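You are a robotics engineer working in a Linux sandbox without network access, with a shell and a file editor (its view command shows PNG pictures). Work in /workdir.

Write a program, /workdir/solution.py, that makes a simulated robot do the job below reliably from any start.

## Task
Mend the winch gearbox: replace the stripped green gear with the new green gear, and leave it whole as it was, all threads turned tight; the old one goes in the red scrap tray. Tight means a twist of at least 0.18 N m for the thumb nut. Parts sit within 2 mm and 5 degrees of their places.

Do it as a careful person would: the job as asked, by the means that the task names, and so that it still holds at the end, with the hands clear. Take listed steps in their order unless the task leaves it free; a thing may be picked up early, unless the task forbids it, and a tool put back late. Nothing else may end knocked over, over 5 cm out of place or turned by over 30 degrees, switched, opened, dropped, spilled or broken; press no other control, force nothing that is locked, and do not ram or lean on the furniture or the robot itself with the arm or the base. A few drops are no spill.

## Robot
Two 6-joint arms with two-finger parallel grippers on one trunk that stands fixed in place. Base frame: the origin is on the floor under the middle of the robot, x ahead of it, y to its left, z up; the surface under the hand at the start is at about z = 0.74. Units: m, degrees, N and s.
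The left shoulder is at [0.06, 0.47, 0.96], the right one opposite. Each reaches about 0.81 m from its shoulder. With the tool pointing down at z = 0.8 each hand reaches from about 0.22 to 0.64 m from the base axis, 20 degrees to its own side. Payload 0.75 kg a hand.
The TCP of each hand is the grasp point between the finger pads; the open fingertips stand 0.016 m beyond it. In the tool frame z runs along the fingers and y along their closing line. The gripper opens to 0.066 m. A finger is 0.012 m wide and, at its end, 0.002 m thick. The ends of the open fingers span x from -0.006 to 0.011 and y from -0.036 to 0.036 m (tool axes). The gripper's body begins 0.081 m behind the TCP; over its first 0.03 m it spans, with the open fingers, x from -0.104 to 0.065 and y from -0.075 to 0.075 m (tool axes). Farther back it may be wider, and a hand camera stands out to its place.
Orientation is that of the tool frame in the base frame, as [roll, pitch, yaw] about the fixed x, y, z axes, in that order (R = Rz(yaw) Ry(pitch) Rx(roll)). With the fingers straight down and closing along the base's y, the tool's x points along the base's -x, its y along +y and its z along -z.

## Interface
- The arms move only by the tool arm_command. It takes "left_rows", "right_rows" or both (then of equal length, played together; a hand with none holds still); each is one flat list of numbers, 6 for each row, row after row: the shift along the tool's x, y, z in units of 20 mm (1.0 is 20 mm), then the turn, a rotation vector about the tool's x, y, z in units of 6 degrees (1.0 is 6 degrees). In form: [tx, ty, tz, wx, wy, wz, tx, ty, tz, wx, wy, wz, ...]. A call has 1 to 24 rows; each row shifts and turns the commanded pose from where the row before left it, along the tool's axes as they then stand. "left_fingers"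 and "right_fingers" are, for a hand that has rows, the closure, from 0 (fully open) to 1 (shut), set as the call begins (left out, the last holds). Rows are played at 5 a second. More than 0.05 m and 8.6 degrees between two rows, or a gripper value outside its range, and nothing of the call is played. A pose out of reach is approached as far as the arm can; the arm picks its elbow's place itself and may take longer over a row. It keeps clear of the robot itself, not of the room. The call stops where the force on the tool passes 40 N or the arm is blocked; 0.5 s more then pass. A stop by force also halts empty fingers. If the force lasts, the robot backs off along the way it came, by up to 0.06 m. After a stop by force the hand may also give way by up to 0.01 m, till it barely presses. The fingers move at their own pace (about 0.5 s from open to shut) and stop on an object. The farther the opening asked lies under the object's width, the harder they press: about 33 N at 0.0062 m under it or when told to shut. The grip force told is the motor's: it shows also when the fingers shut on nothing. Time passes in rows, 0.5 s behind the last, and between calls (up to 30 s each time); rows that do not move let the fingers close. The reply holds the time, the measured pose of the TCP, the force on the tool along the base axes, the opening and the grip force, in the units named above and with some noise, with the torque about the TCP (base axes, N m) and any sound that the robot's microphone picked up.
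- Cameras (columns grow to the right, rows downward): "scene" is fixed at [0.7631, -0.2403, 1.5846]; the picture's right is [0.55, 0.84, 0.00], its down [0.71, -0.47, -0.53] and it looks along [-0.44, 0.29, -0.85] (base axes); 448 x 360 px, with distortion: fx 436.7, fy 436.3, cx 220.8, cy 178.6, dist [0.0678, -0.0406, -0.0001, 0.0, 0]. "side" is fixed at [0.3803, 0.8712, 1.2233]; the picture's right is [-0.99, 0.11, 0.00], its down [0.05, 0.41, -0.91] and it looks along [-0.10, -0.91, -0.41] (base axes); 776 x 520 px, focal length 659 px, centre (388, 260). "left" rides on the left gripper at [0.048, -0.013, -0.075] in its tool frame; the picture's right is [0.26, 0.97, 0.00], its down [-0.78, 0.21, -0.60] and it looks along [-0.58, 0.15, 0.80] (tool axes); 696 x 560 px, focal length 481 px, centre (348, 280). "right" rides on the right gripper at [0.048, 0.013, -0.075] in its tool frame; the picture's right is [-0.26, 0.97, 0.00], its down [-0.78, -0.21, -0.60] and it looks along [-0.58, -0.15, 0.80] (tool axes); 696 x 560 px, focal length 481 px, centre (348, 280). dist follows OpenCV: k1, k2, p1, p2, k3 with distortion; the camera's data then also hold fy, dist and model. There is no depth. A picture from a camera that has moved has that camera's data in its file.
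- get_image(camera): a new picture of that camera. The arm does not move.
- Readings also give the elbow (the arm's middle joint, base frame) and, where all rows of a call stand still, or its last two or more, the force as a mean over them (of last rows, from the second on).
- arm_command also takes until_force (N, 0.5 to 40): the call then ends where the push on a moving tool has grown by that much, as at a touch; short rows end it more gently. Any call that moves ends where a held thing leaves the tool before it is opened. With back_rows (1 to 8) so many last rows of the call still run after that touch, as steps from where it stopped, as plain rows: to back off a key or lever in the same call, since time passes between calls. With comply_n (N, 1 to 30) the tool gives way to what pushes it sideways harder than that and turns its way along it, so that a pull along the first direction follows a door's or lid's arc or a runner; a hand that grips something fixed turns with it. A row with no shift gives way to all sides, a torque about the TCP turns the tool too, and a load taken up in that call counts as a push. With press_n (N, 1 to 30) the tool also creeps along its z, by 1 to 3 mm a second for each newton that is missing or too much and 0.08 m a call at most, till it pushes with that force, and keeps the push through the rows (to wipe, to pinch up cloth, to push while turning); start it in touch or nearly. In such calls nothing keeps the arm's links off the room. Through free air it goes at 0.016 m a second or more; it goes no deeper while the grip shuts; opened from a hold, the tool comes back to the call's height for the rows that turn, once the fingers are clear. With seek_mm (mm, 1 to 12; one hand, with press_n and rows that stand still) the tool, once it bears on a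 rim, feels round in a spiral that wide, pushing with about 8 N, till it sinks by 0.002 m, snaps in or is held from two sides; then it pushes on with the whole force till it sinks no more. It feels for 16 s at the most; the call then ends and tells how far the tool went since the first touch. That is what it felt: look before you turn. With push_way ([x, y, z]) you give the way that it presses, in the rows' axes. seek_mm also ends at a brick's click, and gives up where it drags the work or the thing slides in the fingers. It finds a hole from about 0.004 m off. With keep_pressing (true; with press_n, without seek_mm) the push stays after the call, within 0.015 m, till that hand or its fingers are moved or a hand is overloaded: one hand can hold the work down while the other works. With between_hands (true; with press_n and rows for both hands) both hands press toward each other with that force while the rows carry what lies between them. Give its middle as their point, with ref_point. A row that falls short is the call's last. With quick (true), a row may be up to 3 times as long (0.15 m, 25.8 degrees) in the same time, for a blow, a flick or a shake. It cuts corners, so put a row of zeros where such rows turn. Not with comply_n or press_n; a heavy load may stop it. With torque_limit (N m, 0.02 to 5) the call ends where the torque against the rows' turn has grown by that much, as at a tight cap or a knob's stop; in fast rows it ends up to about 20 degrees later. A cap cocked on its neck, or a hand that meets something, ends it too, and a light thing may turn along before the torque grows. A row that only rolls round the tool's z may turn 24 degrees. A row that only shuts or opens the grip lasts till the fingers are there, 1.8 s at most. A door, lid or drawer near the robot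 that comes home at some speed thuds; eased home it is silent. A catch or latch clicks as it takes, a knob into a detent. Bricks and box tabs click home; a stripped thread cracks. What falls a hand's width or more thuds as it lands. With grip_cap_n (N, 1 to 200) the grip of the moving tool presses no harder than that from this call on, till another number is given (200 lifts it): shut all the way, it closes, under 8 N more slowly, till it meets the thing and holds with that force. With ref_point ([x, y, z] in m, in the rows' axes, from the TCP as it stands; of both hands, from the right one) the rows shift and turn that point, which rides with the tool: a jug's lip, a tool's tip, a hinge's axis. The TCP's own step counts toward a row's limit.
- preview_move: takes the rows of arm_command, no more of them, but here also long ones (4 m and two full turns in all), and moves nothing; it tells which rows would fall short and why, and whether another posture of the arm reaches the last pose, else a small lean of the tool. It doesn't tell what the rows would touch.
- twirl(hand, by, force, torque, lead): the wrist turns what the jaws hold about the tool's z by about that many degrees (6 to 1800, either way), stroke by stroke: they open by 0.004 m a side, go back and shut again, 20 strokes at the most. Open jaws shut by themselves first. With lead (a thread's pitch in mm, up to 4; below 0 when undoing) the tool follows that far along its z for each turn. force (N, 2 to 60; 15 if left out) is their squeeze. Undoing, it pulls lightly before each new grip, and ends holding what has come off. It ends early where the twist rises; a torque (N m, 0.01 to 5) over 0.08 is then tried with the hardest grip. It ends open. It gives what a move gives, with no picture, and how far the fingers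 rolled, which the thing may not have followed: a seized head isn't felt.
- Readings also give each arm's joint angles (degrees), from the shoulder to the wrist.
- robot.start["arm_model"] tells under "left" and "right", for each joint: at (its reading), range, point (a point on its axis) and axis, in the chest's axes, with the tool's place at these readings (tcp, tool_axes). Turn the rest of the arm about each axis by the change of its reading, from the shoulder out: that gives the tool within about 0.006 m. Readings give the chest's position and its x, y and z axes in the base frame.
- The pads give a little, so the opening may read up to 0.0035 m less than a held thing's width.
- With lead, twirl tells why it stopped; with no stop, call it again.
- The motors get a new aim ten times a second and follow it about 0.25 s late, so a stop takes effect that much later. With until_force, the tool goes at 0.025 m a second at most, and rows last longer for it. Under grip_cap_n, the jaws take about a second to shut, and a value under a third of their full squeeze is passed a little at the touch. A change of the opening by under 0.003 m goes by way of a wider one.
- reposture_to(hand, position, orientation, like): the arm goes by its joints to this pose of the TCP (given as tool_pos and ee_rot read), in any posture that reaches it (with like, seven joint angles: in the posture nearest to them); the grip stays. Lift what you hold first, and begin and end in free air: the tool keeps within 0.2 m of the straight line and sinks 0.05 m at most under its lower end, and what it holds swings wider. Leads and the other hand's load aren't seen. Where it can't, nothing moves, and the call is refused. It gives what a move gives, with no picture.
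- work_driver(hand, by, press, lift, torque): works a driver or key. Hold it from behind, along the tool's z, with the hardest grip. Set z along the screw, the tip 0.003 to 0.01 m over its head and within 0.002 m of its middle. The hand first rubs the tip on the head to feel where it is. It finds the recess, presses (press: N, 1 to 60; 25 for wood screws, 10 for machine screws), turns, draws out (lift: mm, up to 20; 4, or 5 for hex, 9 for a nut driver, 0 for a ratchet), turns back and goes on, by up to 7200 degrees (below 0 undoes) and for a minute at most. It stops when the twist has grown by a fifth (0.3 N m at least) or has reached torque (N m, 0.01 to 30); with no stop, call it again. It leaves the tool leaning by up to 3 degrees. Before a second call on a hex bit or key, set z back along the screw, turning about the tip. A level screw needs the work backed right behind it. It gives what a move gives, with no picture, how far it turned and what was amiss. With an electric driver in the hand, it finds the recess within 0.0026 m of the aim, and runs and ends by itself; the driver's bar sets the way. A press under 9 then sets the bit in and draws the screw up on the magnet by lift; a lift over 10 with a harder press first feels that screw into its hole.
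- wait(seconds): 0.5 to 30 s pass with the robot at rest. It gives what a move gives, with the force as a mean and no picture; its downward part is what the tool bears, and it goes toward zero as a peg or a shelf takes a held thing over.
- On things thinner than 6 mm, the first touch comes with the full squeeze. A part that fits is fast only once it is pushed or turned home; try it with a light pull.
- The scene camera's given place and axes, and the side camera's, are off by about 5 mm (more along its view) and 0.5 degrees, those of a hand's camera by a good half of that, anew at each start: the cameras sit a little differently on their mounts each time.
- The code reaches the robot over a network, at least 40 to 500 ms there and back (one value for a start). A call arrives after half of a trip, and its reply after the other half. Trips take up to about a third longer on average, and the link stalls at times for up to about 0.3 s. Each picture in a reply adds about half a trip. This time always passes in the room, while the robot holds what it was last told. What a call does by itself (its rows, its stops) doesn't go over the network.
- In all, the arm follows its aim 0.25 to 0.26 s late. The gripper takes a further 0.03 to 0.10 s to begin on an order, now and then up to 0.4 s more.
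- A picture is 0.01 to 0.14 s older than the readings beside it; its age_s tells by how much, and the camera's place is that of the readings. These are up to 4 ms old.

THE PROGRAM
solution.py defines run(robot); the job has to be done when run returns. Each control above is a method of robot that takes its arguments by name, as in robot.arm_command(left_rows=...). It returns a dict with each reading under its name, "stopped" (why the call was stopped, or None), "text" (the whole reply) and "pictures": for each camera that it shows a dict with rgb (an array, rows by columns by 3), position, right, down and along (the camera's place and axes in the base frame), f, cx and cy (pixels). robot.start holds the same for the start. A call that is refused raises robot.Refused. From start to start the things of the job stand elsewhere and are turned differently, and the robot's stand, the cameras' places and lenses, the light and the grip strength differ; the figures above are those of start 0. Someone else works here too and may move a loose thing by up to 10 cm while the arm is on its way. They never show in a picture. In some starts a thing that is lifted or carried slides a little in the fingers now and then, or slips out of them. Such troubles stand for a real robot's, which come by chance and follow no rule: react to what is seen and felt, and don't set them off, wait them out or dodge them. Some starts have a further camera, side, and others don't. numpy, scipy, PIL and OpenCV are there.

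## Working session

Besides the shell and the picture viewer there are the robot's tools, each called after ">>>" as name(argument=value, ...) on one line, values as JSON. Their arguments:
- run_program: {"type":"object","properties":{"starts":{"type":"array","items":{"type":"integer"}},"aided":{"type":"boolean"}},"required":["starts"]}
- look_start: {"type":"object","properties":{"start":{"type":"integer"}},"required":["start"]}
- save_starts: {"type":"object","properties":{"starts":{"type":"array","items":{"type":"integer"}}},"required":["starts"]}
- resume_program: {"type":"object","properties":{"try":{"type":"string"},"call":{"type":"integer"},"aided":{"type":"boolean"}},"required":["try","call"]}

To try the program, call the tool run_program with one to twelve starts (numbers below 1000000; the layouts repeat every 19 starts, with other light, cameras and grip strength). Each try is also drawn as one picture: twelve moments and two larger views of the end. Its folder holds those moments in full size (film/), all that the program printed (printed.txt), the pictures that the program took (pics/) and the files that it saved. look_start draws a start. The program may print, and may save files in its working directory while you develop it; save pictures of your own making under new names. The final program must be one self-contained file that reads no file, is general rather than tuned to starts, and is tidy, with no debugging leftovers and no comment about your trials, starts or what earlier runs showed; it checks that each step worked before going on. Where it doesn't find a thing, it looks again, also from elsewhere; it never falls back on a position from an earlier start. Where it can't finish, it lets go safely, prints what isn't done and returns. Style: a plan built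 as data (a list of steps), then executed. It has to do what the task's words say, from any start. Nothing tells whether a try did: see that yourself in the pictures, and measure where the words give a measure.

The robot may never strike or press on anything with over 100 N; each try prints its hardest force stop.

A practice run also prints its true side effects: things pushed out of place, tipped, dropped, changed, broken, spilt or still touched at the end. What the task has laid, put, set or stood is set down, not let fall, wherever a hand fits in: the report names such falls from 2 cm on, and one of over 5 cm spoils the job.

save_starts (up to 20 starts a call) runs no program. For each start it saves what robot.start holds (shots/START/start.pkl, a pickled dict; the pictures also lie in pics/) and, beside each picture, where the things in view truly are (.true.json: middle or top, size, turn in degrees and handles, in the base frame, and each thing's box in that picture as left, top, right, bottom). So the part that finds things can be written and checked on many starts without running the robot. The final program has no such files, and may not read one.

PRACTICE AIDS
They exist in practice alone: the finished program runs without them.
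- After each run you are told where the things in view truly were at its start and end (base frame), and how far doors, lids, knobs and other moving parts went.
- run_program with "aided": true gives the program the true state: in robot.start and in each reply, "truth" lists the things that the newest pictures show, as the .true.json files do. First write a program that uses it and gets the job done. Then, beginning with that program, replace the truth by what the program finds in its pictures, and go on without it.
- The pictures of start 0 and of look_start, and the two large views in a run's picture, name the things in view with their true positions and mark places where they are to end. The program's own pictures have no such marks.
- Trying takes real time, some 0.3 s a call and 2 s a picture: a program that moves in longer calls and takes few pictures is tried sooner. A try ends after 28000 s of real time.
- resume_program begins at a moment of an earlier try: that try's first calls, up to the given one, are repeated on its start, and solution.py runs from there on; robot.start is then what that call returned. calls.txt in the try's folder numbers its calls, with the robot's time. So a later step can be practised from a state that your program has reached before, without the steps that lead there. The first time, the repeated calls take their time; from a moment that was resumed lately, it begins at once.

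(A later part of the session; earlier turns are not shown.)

```bash
cd /workdir && wc -l src/*.py && cat src/10_base.py src/20_shapes.py
```

```text
  117 src/10_base.py
  218 src/20_shapes.py
  285 src/30_vision.py
  124 src/35_find.py
  311 src/40_arm.py
  220 src/50_bench.py
  163 src/60_look.py
  311 src/70_work.py
   51 src/90_plan.py
 1800 total
"""Mends the winch gearbox: swaps the stripped green gear for the new one.

Lengths are in mm and angles in degrees unless said otherwise; poses are 4 x 4 matrices.
The parts are found by fitting their known shapes to the hand cameras' pictures, and each
picture of the gearbox also calibrates the arm that took it.
"""
import copy
import itertools

import cv2
import numpy as np
from scipy.spatial.transform import Rotation

TABLE = 740.0
X, Y, UP = np.eye(3)
DEG = np.pi / 180
TIPS = np.array([0.0, 0.0, 16.0])       # the fingertips in the tool frame


class Trouble(Exception):
    """A step did not work."""


# ---------------------------------------------------------------- poses

def rot(vector):
    return cv2.Rodrigues(np.asarray(vector, float))[0]


def rotvec(matrix):
    return Rotation.from_matrix(matrix).as_rotvec()


def frame(rotation=np.eye(3), at=(0, 0, 0)):
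    pose = np.eye(4)
    pose[:3, :3], pose[:3, 3] = rotation, at
    return pose


def inv(pose):
    return frame(pose[:3, :3].T, -pose[:3, :3].T @ pose[:3, 3])


def apply(pose, points):
    return np.asarray(points, float) @ pose[:3, :3].T + pose[:3, 3]


def upright(at, yaw=0.0):
    return frame(rot(UP * yaw * DEG), at)


def shifted(pose, by):
    return frame(pose[:3, :3], pose[:3, 3] + by)


def twist(six, pivot):
    """The motion that turns about pivot by six[3:] (radians) and shifts by six[:3]."""
    turn = rot(six[3:])
    return frame(turn, pivot - turn @ pivot + six[:3])


def untwist(motion, pivot):
    return np.r_[apply(motion, pivot) - pivot, rotvec(motion[:3, :3])]


def turned(pose, vector, pivot):
    """The pose turned about pivot by a rotation vector in degrees."""
    return twist(np.r_[0, 0, 0, vector * DEG], pivot) @ pose


def unit(vector):
    return vector / (np.linalg.norm(vector, axis=-1, keepdims=True) + 1e-12)


def heading(angle):
    return np.array([np.cos(angle * DEG), np.sin(angle * DEG), 0.0])


def azimuth(vector):
    return np.arctan2(vector[1], vector[0]) / DEG


def wrap(angle, period=360.0):
    return (angle + period / 2) % period - period / 2


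def apart(a, b):
    """The level distance between two poses."""
    return np.linalg.norm((a - b)[:2, 3])


def tilt(pose, way=UP):
    return np.arccos(np.clip(pose[:3, 2] @ way, -1, 1)) / DEG


def levelled(pose):
    """The pose with its z set straight up by the shortest turn."""
    return turned(pose, unit(np.cross(pose[:3, 2], UP)) * tilt(pose), pose[:3, 3])


def hand_down(facing, lean=0.0):
    """Tool axes with the fingers down, the camera looking toward facing, and the tips leaning that way."""
    return rot(UP * facing * DEG) @ rot(-Y * lean * DEG) @ np.diag([-1.0, 1.0, -1.0])


def spread(shift, turn, axes=np.eye(3)):
    """Covariance of a twist from its deviations (mm, degrees) along the given axes."""
    both = np.kron(np.eye(2), axes)
    return both @ np.diag(np.r_[np.ones(3) * shift, np.ones(3) * turn * DEG] ** 2) @ both.T


def lever(offset):
    """Carries a twist to a pivot that lies offset away."""
    carry = np.eye(6)
    carry[:3, 3:] = np.cross(np.eye(3), offset).T
    return carry


# ---------------------------------------------------------------- shapes

class Solid:
    """An upright prism, with points and outward normals round its outline."""
    hollow = False
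    teeth = 0
    flanks = 0

    def __init__(self, centre, size, low, high, top=True, bottom=True):
        self.centre, self.size, self.low, self.high = np.array(centre, float), size, low, high
        self.top, self.bottom = top, bottom

    def span(self, points, eye):
        """The stretch of each ray from a point to the eye that lies between the end faces."""
        way = eye - points
        rise = np.where(np.abs(way[:, 2]) < 1e-9, 1e-9, way[:, 2])
        a, b = (self.low - points[:, 2]) / rise, (self.high - points[:, 2]) / rise
        return (np.maximum(np.minimum(a, b), 0), np.minimum(np.maximum(a, b), 1),
                points[:, :2] - self.centre, way[:, :2] + 1e-9)

    def edges(self, eye):
        """Rows of point, outward normal, tangent and weight for the edges that face the eye."""
        count = len(self.points)
        front = ((eye[:2] - self.points) * self.normals).sum(1) > 0
        normals = np.c_[self.normals, np.zeros(count)]
        tangents = np.cross(UP, normals)
        rows = []
        for height, open_face, wanted in ((self.high, eye[2] > self.high, self.top),
                                          (self.low, eye[2] < self.low, self.bottom)):
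            if self.hollow:
                weight = np.full(count, 1.0 * open_face)
            else:
                weight = np.where(front, 0.5, 1.0) if open_face else 1.0 * front
            rows.append(np.c_[self.points, np.full(count, height), normals, tangents, weight * wanted])
        away = eye[:2] - self.centre
        if self.flanks and np.linalg.norm(away) > 1.5 * self.size:
            for side in (-1, 1):
                normal = heading(azimuth(away) + side * np.arccos(self.size / np.linalg.norm(away)) / DEG)
                for share in (np.arange(self.flanks) + 0.5) / self.flanks:
                    height = self.low + share * (self.high - self.low)
                    rows.append(np.r_[self.centre + self.size * normal[:2], height, normal, UP, 1.0][None])
        return np.vstack(rows)

    def corners(self):
        return np.vstack([np.c_[self.points, np.full(len(self.points), z)] for z in (self.low, self.high)])


class Round(Solid):
    def __init__(self, centre, radius, low, high, **edges):
        super().__init__(centre, radius, low, high, **edges)
        angles = np.linspace(0, 2 * np.pi, int(10 + 2.5 * radius), endpoint=False)
        self.normals = np.c_[np.cos(angles), np.sin(angles)]
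        self.points = self.centre + radius * self.normals
        self.flanks = int((high - low) / 2.5)

    def gap(self, points):
        return np.linalg.norm(points[:, :2] - self.centre, axis=1) - self.size

    def hides(self, points, eye):
        first, last, start, way = self.span(points, eye)
        nearest = np.clip(-(start * way).sum(1) / (way * way).sum(1), first, last)
        return (last > first) & (np.linalg.norm(start + nearest[:, None] * way, axis=1) < self.size)


class Hole(Round):
    hollow = True

    def __init__(self, centre, radius, low, high):
        super().__init__(centre, radius, low - 0.3, high + 0.01)
        self.flanks = 0

    def hides(self, points, eye):
        return np.zeros(len(points), bool)


class Block(Solid):
    def __init__(self, centre, half, low, high, **edges):
        super().__init__(centre, np.array(half, float), low, high, **edges)
        points, normals = [], []
        for normal in np.vstack([np.eye(2), -np.eye(2)]):
            along = np.abs(normal[::-1])
            reach = max(along @ self.size - 3, 0)
            for offset in np.linspace(-reach, reach, int(reach / 1.8) + 2):
                points.append(self.centre + normal * self.size + offset * along)
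                normals.append(normal)
        self.points, self.normals = np.array(points), np.array(normals)

    def gap(self, points):
        return (np.abs(points[:, :2] - self.centre) - self.size).max(1)

    def hides(self, points, eye):
        first, last, start, way = self.span(points, eye)
        a, b = (-self.size - start) / way, (self.size - start) / way
        return np.maximum(first, np.minimum(a, b).max(1)) < np.minimum(last, np.maximum(a, b).min(1))


class Toothed(Round):
    """A spur gear; phase is the angle of a tooth."""
    PROFILES = {26: ((23.5, 1.8), (26.0, 1.42), (27.9, 0.55)), 10: ((7.7, 1.35), (9.8, 1.55), (11.8, 0.6))}

    def __init__(self, centre, teeth, low, high, phase, worn=(0, 0)):
        super().__init__(centre, self.PROFILES[teeth][-1][0], low, high)
        self.teeth, self.worn, self.flanks = teeth, worn, 0
        self.set_phase(phase)

    def set_phase(self, phase):
        self.phase = phase
        radii, halves = np.array(self.PROFILES[self.teeth]).T
        radii, halves = np.r_[radii, radii[::-1]], np.r_[-halves, halves[::-1]]
        middles = wrap(phase + np.arange(self.teeth) * 360 / self.teeth)[:, None]
        left = np.where((self.worn[0] < middles) & (middles < self.worn[1]), 0.2, 1.0)
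        self.angles = (middles * DEG + np.arcsin(halves / radii)).ravel()
        self.radii = (radii[0] + (radii - radii[0]) * left).ravel()
        outline = np.c_[np.cos(self.angles), np.sin(self.angles)] * self.radii[:, None]
        sides = np.roll(outline, -1, 0) - outline
        self.points = self.centre + outline + sides / 2
        self.normals = unit(np.c_[sides[:, 1], -sides[:, 0]])

    def hides(self, points, eye):
        hit = super().hides(points, eye)
        if hit.any():
            first, last, start, way = self.span(points[hit], eye)
            shares = first[:, None] + (last - first)[:, None] * np.linspace(0, 1, 10)
            path = start[:, None] + shares[..., None] * way[:, None]
            rim = np.interp(np.arctan2(path[..., 1], path[..., 0]), self.angles, self.radii, period=2 * np.pi)
            hit[hit] = (np.linalg.norm(path, axis=2) < rim).any(1)
        return hit


class Part:
    """A rigid thing whose origin is the middle of its underside.

    seat is its place in the gearbox and post the height of the axle or stud that it goes on. The fingers take it
    where it is width wide, bite deep. place is its pose in the hand, in the gearbox or else in the room.
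    """

    def __init__(self, name, solids, seat=None, post=0.0, width=0.0, bite=0.0, colour=None):
        self.name, self.solids, self.post, self.width, self.bite, self.colour = name, solids, post, width, bite, colour
        self.corners = np.vstack([solid.corners() for solid in solids])
        self.height = self.corners[:, 2].max()
        self.length, self.radius = self.corners[:, :2].max(0)
        self.round = self.length < 2 * self.radius
        self.toothed = any(solid.teeth for solid in solids)
        self.yaws = range(0, 360, 15 if self.round else 180)
        self.seat = self.place = None if seat is None else frame(at=seat)
        self.mounted, self.hand = seat is not None, None

    def grip(self, yaw, lean):
        """The tool's pose in the part's frame."""
        rotation, sine = hand_down(yaw, lean), np.sin(lean * DEG)
        return frame(rotation, UP * (self.height - self.bite + 3 * sine) - rotation @ (TIPS + 8 * sine * X))

    def gap(self, points):
        """How far points of the part's frame stay above or beside it."""
        return np.min([np.maximum(s.gap(points), points[:, 2] - s.high) for s in self.solids if not s.hollow], 0)


def make_parts():
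    """The gearbox as it stands at first, and what is round it; x runs along the bar toward the drum."""
    mid, axle_top, stud_top, mesh = (0, 0), 83.4, 93.3, 180 / 26

    def pin(x, radius, low, high):
        return [Round((x, 0), radius, low, high - 0.8, top=False, bottom=False),
                Round((x, 0), radius - 0.5, high - 0.8, high, bottom=False)]

    def green(name, worn):
        solids = [Toothed(mid, 26, 0.5, 8, mesh, worn), Toothed(mid, 10, 8, 16.8, 0),
                  Round(mid, 6.5, 16.8, 34), Hole(mid, 3.1, 0, 34)]
        return Part(name, solids, (18, 0, 43), axle_top, 13, 12, "green")

    def nut(name, x):
        solids = [Round(mid, 13.5, 0.3, 12.1), Hole(mid, 4.2, 0, 12.1)]
        return Part(name, solids, (x, 0, 86), stud_top, 27, 7.5, "black")

    case = [Block(mid, (114.5, 39.6), 6, 30.5, bottom=False),
            Toothed((-18, 0), 26, 34.5, 42, mesh), Toothed((-18, 0), 10, 42, 50.8, 0),
            Round((-18, 0), 6.5, 50.8, 77), Toothed((-54, 0), 10, 35, 42, 0), Round((-54, 0), 3, 42, 44)]
    for end in (-1, 1):
        case += [Round((100 * end, 0), 7.5, 30.5, 78.2)] + pin(100 * end, 3.5, 78.2, stud_top)
        case += [Round((104.5 * end, 29.8 * side), 3.1, 30.5, 33.3, bottom=False) for side in (-1, 1)]
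    for x, shoulder in ((18, 43.4), (54, 52.3)):
        case += [Round((x, 0), 6.2, 30.5, shoulder)] + pin(x, 2.6, shoulder, axle_top)
    case += pin(-18, 2.6, 77, axle_top)
    drum = [Toothed(mid, 26, 0.5, 8, mesh), Round(mid, 13.9, 8, 23, top=False),
            Round(mid, 15, 23, 25), Hole(mid, 3.1, 0, 25)]
    bar = [Block(mid, (112, 10.05), 0.3, 8)] + [Hole((x, 0), 3.3, 0, 8) for x in (-54, -18, 18, 54)]
    bar += [Hole((x, 0), 3.95, 0, 8) for x in (-100, 100)]
    walls = [Block(58 * way, 60 - 58 * np.abs(way), 0, 30) for way in np.vstack([np.eye(2), -np.eye(2)])]
    parts = {part.name: part for part in (
        Part("case", case, (0, 0, 0)), nut("drum-end nut", 100), nut("motor-end nut", -100),
        Part("bridge bar", bar, (0, 0, 78), stud_top, 20, 6.5),
        Part("drum gear", drum, (54, 0, 52), axle_top, 28, 11, "blue"),
        green("stripped gear", (-150, -45)), green("new gear", (0, 0)),
        Part("scrap tray", walls), Part("robot's stand", [Block(mid, (182, 570), 0, 102)]))}
    parts["new gear"].mounted, parts["new gear"].place = False, None
    parts["robot's stand"].place = frame(at=UP * TABLE)
    return parts


def finger_corners(side, opening):
    """Corners of a finger in the tool frame, at its tip and 46 mm behind: inner -x, inner +x, outer +x, outer -x."""
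    tip = [(-1.6, 0, 16), (8.3, 0, 16), (8.3, 2.05, 16), (-1.6, 2.05, 16)]
    root = [(-18.2, 4.5, -30), (17.5, 4.5, -30), (17.5, 22.05, -30), (-18.2, 22.05, -30)]
    return (np.array([tip, root]) + Y * opening / 2) * (1, side, 1)



def hand_points(opening):
    """Points on the fingers and under the gripper's body and camera, in the tool frame."""
    points = [(x, y, -81) for x in np.linspace(-104, 65, 8) for y in np.linspace(-75, 75, 7)]
    points += [(x, y, -62) for x in (30, 50, 70) for y in (-35, -12, 12, 35)]
    for side in (-1, 1):
        tip, root = finger_corners(side, opening)
        for share in np.linspace(0, 1.5, 7):
            corners = tip + share * (root - tip)
            points += [*corners, *(corners + np.roll(corners, 1, 0)) / 2]
    return np.array(points)
```

```bash
cd /workdir && cat src/40_arm.py
```

```text
# ---------------------------------------------------------------- arms

class Arm:
    """One arm: its calibrated kinematics, and moves that allow for the joints' friction."""
    JOINTS = [0, 1, 3, 4, 5, 6]
    SOFT = np.array([0.36, 0.36, 0.41, 1.5, 0.8, 4.5]) * DEG      # give for each N m
    SAG = np.array([0, -1.25, -0.55, 0, 0, 0]) * DEG              # give under the arm's own weight
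    FRICTION = np.array([0.15, 1.0, 0.35, 0.12, 0.18, 0.13]) * DEG
    FELT = np.diag(np.array([0.13, 0.28, 0.3, 0.18, 0.26, 0.3]) * DEG) ** 2
    REACH = 597.0                                                 # from shoulder to wrist, the elbow still bent
    # Calibration: joint offsets, base shift, sag of shoulder and elbow, twist of the camera's mount.
    PRIOR = np.r_[np.array([1.5, 1.0, 1.0, 3.0, 2.0, 3.0]) * DEG, 4, 4, 4, 0.6 * DEG, 0.6 * DEG,
                  3, 3, 3, np.full(3, 0.3 * DEG)]

    def __init__(self, robot, name, values):
        self.robot, self.name, self.values = robot, name, values
        start = robot.start
        model = start["arm_model"][name]
        chest = np.round(1000 * np.asarray(start["chest position"]))
        self.home = np.array(model["at"])[self.JOINTS] * DEG
        self.limits = np.array(model["range"])[self.JOINTS] * DEG
        self.points = 1000 * np.array(model["point"])[self.JOINTS] + chest
        self.axes = unit(np.array(model["axis"])[self.JOINTS])
        self.home_tool = frame(Rotation.from_matrix(np.array(model["tool_axes"]).T).as_matrix(),
                               1000 * np.array(model["tcp"]) + chest)
        self.shoulder = self.points[1]
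        self.side = np.sign(self.shoulder[1])
        self.spin = np.sign(self.axes[5] @ self.home_tool[:3, 2])
        self.mount = inv(self.home_tool) @ View(start["pictures"][name]).pose
        self.nudge = np.zeros(3)
        self.holding = None
        self.friction, self.slack, self.ways = self.FRICTION.copy(), np.zeros(6), np.zeros(6)
        self.take(start)
        self.feel()

    # ---- kinematics

    def chain(self, angles):
        """The tool's pose for these angles, with a point on each joint's axis and that axis."""
        motion, points, axes = np.eye(4), [], []
        for point, axis, turn in zip(self.points, self.axes, angles - self.home):
            points.append(apply(motion, point))
            axes.append(motion[:3, :3] @ axis)
            motion = motion @ twist(np.r_[0, 0, 0, axis * turn], point)
        return motion @ self.home_tool, np.array(points), np.array(axes)

    def jacobian(self, angles, at=None):
        pose, points, axes = self.chain(angles)
        return np.vstack([np.cross(axes, (pose[:3, 3] if at is None else at) - points).T, axes.T])

    def loads(self, angles):
        """How far the whole arm's and the forearm's weight hang out, against their usual share."""
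        upper, fore = np.sin(angles[1] + 0.2), np.sin(angles[1] + angles[2])
        return np.array([0.6 * upper + 0.4 * fore, fore]) - (0.8, 1.0)

    def true_angles(self, angles):
        return angles + self.values[:6] + np.r_[0, self.values[9:11] * self.loads(angles), 0, 0, 0]

    def tool_at(self, angles):
        return shifted(self.chain(self.true_angles(angles))[0], self.values[6:9] + self.nudge)

    def tool(self):
        """Where the tool truly is."""
        return self.tool_at(self.angles)

    def slopes_at(self, angles, point):
        """The twist about a point for each radian of the joints."""
        return self.jacobian(self.true_angles(angles), point - self.values[6:9])

    def camera_in_tool(self):
        return twist(self.values[11:], np.zeros(3)) @ self.mount

    def camera(self):
        return self.tool() @ self.camera_in_tool()

    def camera_slopes(self, pivot):
        """The camera's twist about pivot for each unit of the calibration values."""
        tool, joints = self.tool(), self.slopes_at(self.angles, pivot)
        mount = lever(pivot - tool[:3, 3]) @ np.kron(np.eye(2), tool[:3, :3])
        return np.c_[joints, np.eye(6)[:, :3], joints[:, 1:3] * self.loads(self.angles), mount]

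    def solve(self, pose, seed=None):
        """The joint readings at which the tool truly has that pose, or None."""
        angles = (self.seed_for(pose) if seed is None else seed).copy()
        for _ in range(60):
            now = self.tool_at(angles)
            error = untwist(pose @ inv(now), now[:3, 3])
            if np.abs(error * (1, 1, 1, 200, 200, 200)).max() < 0.01:
                inside = (angles > self.limits[:, 0] + 2 * DEG).all() and (angles < self.limits[:, 1] - 2 * DEG).all()
                return angles if inside else None
            step = np.linalg.lstsq(self.jacobian(self.true_angles(angles)), error, rcond=None)[0]
            angles += step * min(1, 0.25 / np.abs(step).max())
            angles[2] = max(angles[2], 16 * DEG)
        return None

    def seed_for(self, pose):
        outward = self.outward(pose[:3, 3] - 200 * pose[:3, 2])
        return np.array([-self.side * outward, 25, 80, 0, 70, self.side * self.roll_at(pose)]) * DEG

    def roll_at(self, pose):
        """How far the hand faces to the left of straight out."""
        return wrap(azimuth(np.cross(pose[:3, 1], UP)) - self.outward(pose[:3, 3]))

    def stretch(self, pose):
        """The distance from the shoulder to the wrist with the tool at that pose."""
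        return np.linalg.norm(pose[:3, 3] - 200 * pose[:3, 2] - self.shoulder - self.values[6:9])

    def outward(self, point):
        return azimuth(point - self.shoulder)

    def distance(self, point):
        return np.linalg.norm((point - self.shoulder)[:2])

    def leaning(self, pose, point=TIPS):
        """The pose, leaning outward about a point of the tool as far as it must to be in reach."""
        pivot = apply(pose, point)
        for lean in range(46):
            leant = turned(pose, np.cross(heading(self.outward(pivot)), UP) * lean, pivot)
            if self.stretch(leant) < self.REACH:
                return leant
        raise Trouble(f"{np.round(pivot)} is out of the {self.name} hand's reach")

    def down(self):
        """Straight down, in the axes of the rows."""
        lower = self.angles - np.linalg.solve(self.slopes_at(self.angles, self.tool()[:3, 3]), np.r_[UP, 0, 0, 0])
        return unit((inv(self.chain(self.angles)[0]) @ self.chain(lower)[0])[:3, 3])

    # ---- readings and pictures

    def take(self, reply):
        """Reads a reply; the rounded joint angles are refined by the tool's pose."""
        read = {key[len(self.name) + 1:]: value for key, value in reply.items() if key.startswith(self.name + "_")}
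        pose = frame(Rotation.from_euler("xyz", read["ee_rot"], degrees=True).as_matrix(),
                     1000 * np.array(read["tool_pos"]))
        angles = np.array(read["joint angles"])[self.JOINTS] * DEG
        now, weights = self.chain(angles)[0], 1 / np.repeat([0.1, 0.04 * DEG], 3)
        rows = np.vstack([self.jacobian(angles) * weights[:, None], np.eye(6) / (0.035 * DEG)])
        error = np.r_[untwist(pose @ inv(now), now[:3, 3]) * weights, np.zeros(6)]
        self.angles = angles + np.linalg.lstsq(rows, error, rcond=None)[0]
        self.opening, self.squeeze = 1000 * read["width"], read["finger_force"]
        self.force, self.torque = np.array(read["force"]), np.array(read["ft_torque"])
        self.stopped = reply.get("stopped")

    def weights(self, angles):
        """How heavily each joint is loaded by the arm itself."""
        return np.r_[1, np.maximum(self.loads(angles) + (0.8, 1.0), 0.25), 1, 1, 1]

    def felt_lead(self):
        """How far each joint's command lies ahead of the joint, judged by the motors' torque."""
        _, points, axes = self.chain(self.angles)
        torques = np.cross(axes, points[4] - points) @ self.force / 1000 + axes @ self.torque
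        return self.SAG * self.weights(self.angles) - self.SOFT * torques

    def feel(self, command=None):
        """Keeps track of the command, which is never told: by the rows sent, if any, and by the torques."""
        slopes, doubt = self.jacobian(self.angles, self.shoulder), self.FELT
        if command is None:
            self.lead, self.slack = self.felt_lead(), np.zeros(6)
        else:
            doubt = np.linalg.solve(slopes, np.linalg.solve(slopes, self.lead_doubt).T) + self.FELT / 100
            gain = doubt @ np.linalg.inv(doubt + self.FELT)
            change = gain @ (self.felt_lead() - command + self.angles)
            self.lead, self.slack, doubt = command - self.angles + change, self.slack + change, doubt - gain @ doubt
        self.lead_doubt = slopes @ doubt @ slopes.T

    def band(self, angles):
        """The middle and the half width of the leads at which each joint sticks."""
        return self.SAG * self.weights(angles) + self.slack, self.friction * self.weights(angles)

    def picture(self):
        """A new picture from this hand."""
        return self.place_view(View(self.robot.get_image(camera=self.name)["pictures"][self.name]))

    def place_view(self, view):
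        """Gives the view the camera's calibrated pose and masks the fingers."""
        view.pose = self.camera()
        view.free[:] = 1
        view.mask_fingers(inv(self.camera_in_tool()), self.opening)
        return view

    # ---- moves

    def send(self, rows, command, opening=None, **options):
        """Plays rows that end at this joint command; tells whether all were played."""
        if opening is not None:
            options[self.name + "_fingers"] = float(np.clip(1 - opening / 66, 0, 1))
        for first in range(0, len(rows), 24):
            flat = [float(value) for row in rows[first:first + 24] for value in row / (20, 20, 20, *[6 * DEG] * 3)]
            self.take(self.robot.arm_command(**{self.name + "_rows": flat}, **options))
            if self.stopped:
                break
        self.feel(None if self.stopped else command)
        return not self.stopped

    def play(self, commands, **options):
        """Sends joint commands as rows."""
        poses = [self.chain(command)[0] for command in [self.angles + self.lead] + commands]
        rows = []
        for a, b in zip(poses, poses[1:]):
            whole = untwist(inv(a) @ b, np.zeros(3))
            pieces = int(max(np.linalg.norm(whole[:3]) / 48, np.linalg.norm(whole[3:]) / DEG / 8.4)) + 1
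            rows += [np.r_[rot(-whole[3:] * piece / pieces) @ whole[:3], whole[3:]] / pieces for piece in range(pieces)]
        return self.send(rows, commands[-1], **options)

    def follow(self, path, rest=0, free=True, **options):
        """Takes the joints through these angles, leading each by its friction; free is false where they may meet something."""
        fine = np.abs(path[-1] - self.angles).max() < 8 * DEG
        self.slack *= fine
        middle, half = self.band(self.angles)
        commands, last, ways, sides = [], self.angles, np.zeros(6), np.clip((self.lead - middle) / half, -1, 1)
        for angles in path:
            ways = np.where(np.abs(angles - last) > 0.012 * DEG, np.sign(angles - last), ways)
            middle, half = self.band(angles)
            lead = middle + half * np.where(ways, ways, sides)
            if not commands and np.abs(lead - self.lead).max() > 0.4 * DEG:
                commands.append(last + lead)
            commands.append(angles + lead)
            last = angles
        if not self.play(commands + commands[-1:] * rest, **options):
            raise Trouble(f"the {self.name} hand was stopped")
        if free and (fine or _VARIANT[0]):
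            middle, half = self.band(self.angles)
            change = np.clip((self.lead - middle - half * ways) * np.abs(ways), -0.5 * DEG, 0.5 * DEG)
            self.slack = np.clip(self.slack + change, -0.9 * DEG, 0.9 * DEG)
            turned_back = fine * (ways * self.ways < 0)
            self.friction = np.clip(self.friction + 0.15 * turned_back * ways * change, self.FRICTION / 2, 2 * self.FRICTION)
        self.ways = np.where(ways, ways, self.ways)

    def path_to(self, poses, pace, swing=7.0):
        """Joint angles along straight lines through these poses, at up to pace mm and swing degrees a row."""
        path, angles, start = [], self.angles, self.tool()
        for pose in poses:
            end = self.solve(pose)
            if end is None:
                raise Trouble(f"the {self.name} hand cannot reach {np.round(pose[:3, 3])}")
            whole = untwist(pose @ inv(start), start[:3, 3])
            turn = max(np.linalg.norm(whole[3:]), abs(end[5] - angles[5])) / DEG
            rows = int(1.25 * max(np.linalg.norm(whole[:3]) / pace, turn / swing)) + 1
            shares = np.arange(1, rows + 1) / rows
            for share in 0.5 * shares + 0.25 * (1 - np.cos(np.pi * shares)):
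                blend = angles + share * (end - angles)
                solved = self.solve(frame(self.tool_at(blend)[:3, :3], start[:3, 3] + share * whole[:3]), blend)
                path.append(blend if solved is None else solved)
            angles, start = end, pose
        return path

    def go(self, *poses, pace=None, rest=1, **options):
        """Moves through free air."""
        self.follow(self.path_to(poses, pace or (22 if self.holding else 36)), rest, **options)

    def miss(self, pose, point=TIPS):
        """How far a point of the tool is from where that pose would have it."""
        return apply(pose, point) - apply(self.tool(), point)

    def aim(self, pose, point=TIPS, within=0.8, height=1.5, turn=3.0):
        """Corrects what a move left over, by the wrist where it can; tells whether the tool is nearly there."""
        for tries_left in range(6, -1, -1):
            miss = np.r_[self.miss(pose, point), rotvec((pose @ inv(self.tool()))[:3, :3])[2]]
            high, beside = abs(miss[2]) > height, np.linalg.norm(miss[:2])
            _AIMS.append(miss)
            if not tries_left or (beside < within and not high and abs(miss[3]) < turn * DEG):
                return beside < within + 1.5 and abs(miss[2]) < height + 1.5
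            slopes = self.slopes_at(self.angles, apply(self.tool(), point))[[0, 1, 2, 5]]
            rows, joints = ([0, 1, 2, 3], [1, 3, 4, 5]) if high else ([0, 1, 3], [3, 4, 5])
            step = np.zeros(6)
            step[joints] = np.linalg.solve(slopes[rows][:, joints], miss[rows])
            tilted = (self.tool_at(self.angles + step) @ inv(pose))[2, 2] < np.cos(1.5 * DEG)
            whole = self.solve(pose, self.angles) if tilted else None
            self.follow([self.angles + step if whole is None else whole], rest=1)

    def sink(self, by):
        """Goes slowly down; where something is in the way, the soft joints press on it."""
        self.go(shifted(self.tool(), -UP * by), pace=2.5, free=False)

    def nod_way(self, point):
        """How a point of the room that rides with the tool moves as the shoulder alone lowers it by 1 mm."""
        way = self.slopes_at(self.angles, point)[:3, 1]
        return way / -way[2]

    def nod(self, by):
        """Lowers the hand a little by the shoulder alone, which keeps to its line better than all joints together."""
        step = np.eye(6)[1] * by / -self.slopes_at(self.angles, self.tool()[:3, 3])[2, 1]
        self.follow([self.angles + share * step for share in np.linspace(0, 1, int(by / 2) + 2)[1:]], rest=1, free=False)

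    def press(self, force, turns=(0, 0), point=TIPS, **options):
        """Presses straight down while turning to and fro about the vertical through a point of the tool."""
        down = self.down()
        rows = [float(value) for turn in turns for value in np.r_[0, 0, 0, down * turn / 6]]
        self.take(self.robot.arm_command(**{self.name + "_rows": rows}, press_n=force, push_way=down.tolist(),
                                         ref_point=(point / 1000).tolist(), **options))
        self.feel()

    def turn(self, by, pivot, rise=0.0):
        """Turns the hand to the left about the vertical: by the wrist alone unless the hand leans."""
        start = self.tool()
        if tilt(start, -UP) < 12:
            count, axis = int(abs(by) / 23.5) + 1, -np.eye(6)[5] * by * DEG
            if not self.send([axis / count] * count, self.angles + self.lead + self.spin * axis):
                raise Trouble(f"the {self.name} hand was stopped")
        else:
            path = [self.angles]
            for share in np.linspace(0, 1, int(abs(by) / 6) + 3)[1:]:
                path.append(self.solve(shifted(turned(start, UP * by * share, pivot), UP * rise * share), path[-1]))
                if path[-1] is None:
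                    raise Trouble(f"the {self.name} hand cannot swing that far")
            self.follow(path[1:], free=False)

    def fingers(self, opening):
        """Sets the opening and waits for the fingers."""
        self.send([np.zeros(6)], self.angles + self.lead, opening)
```

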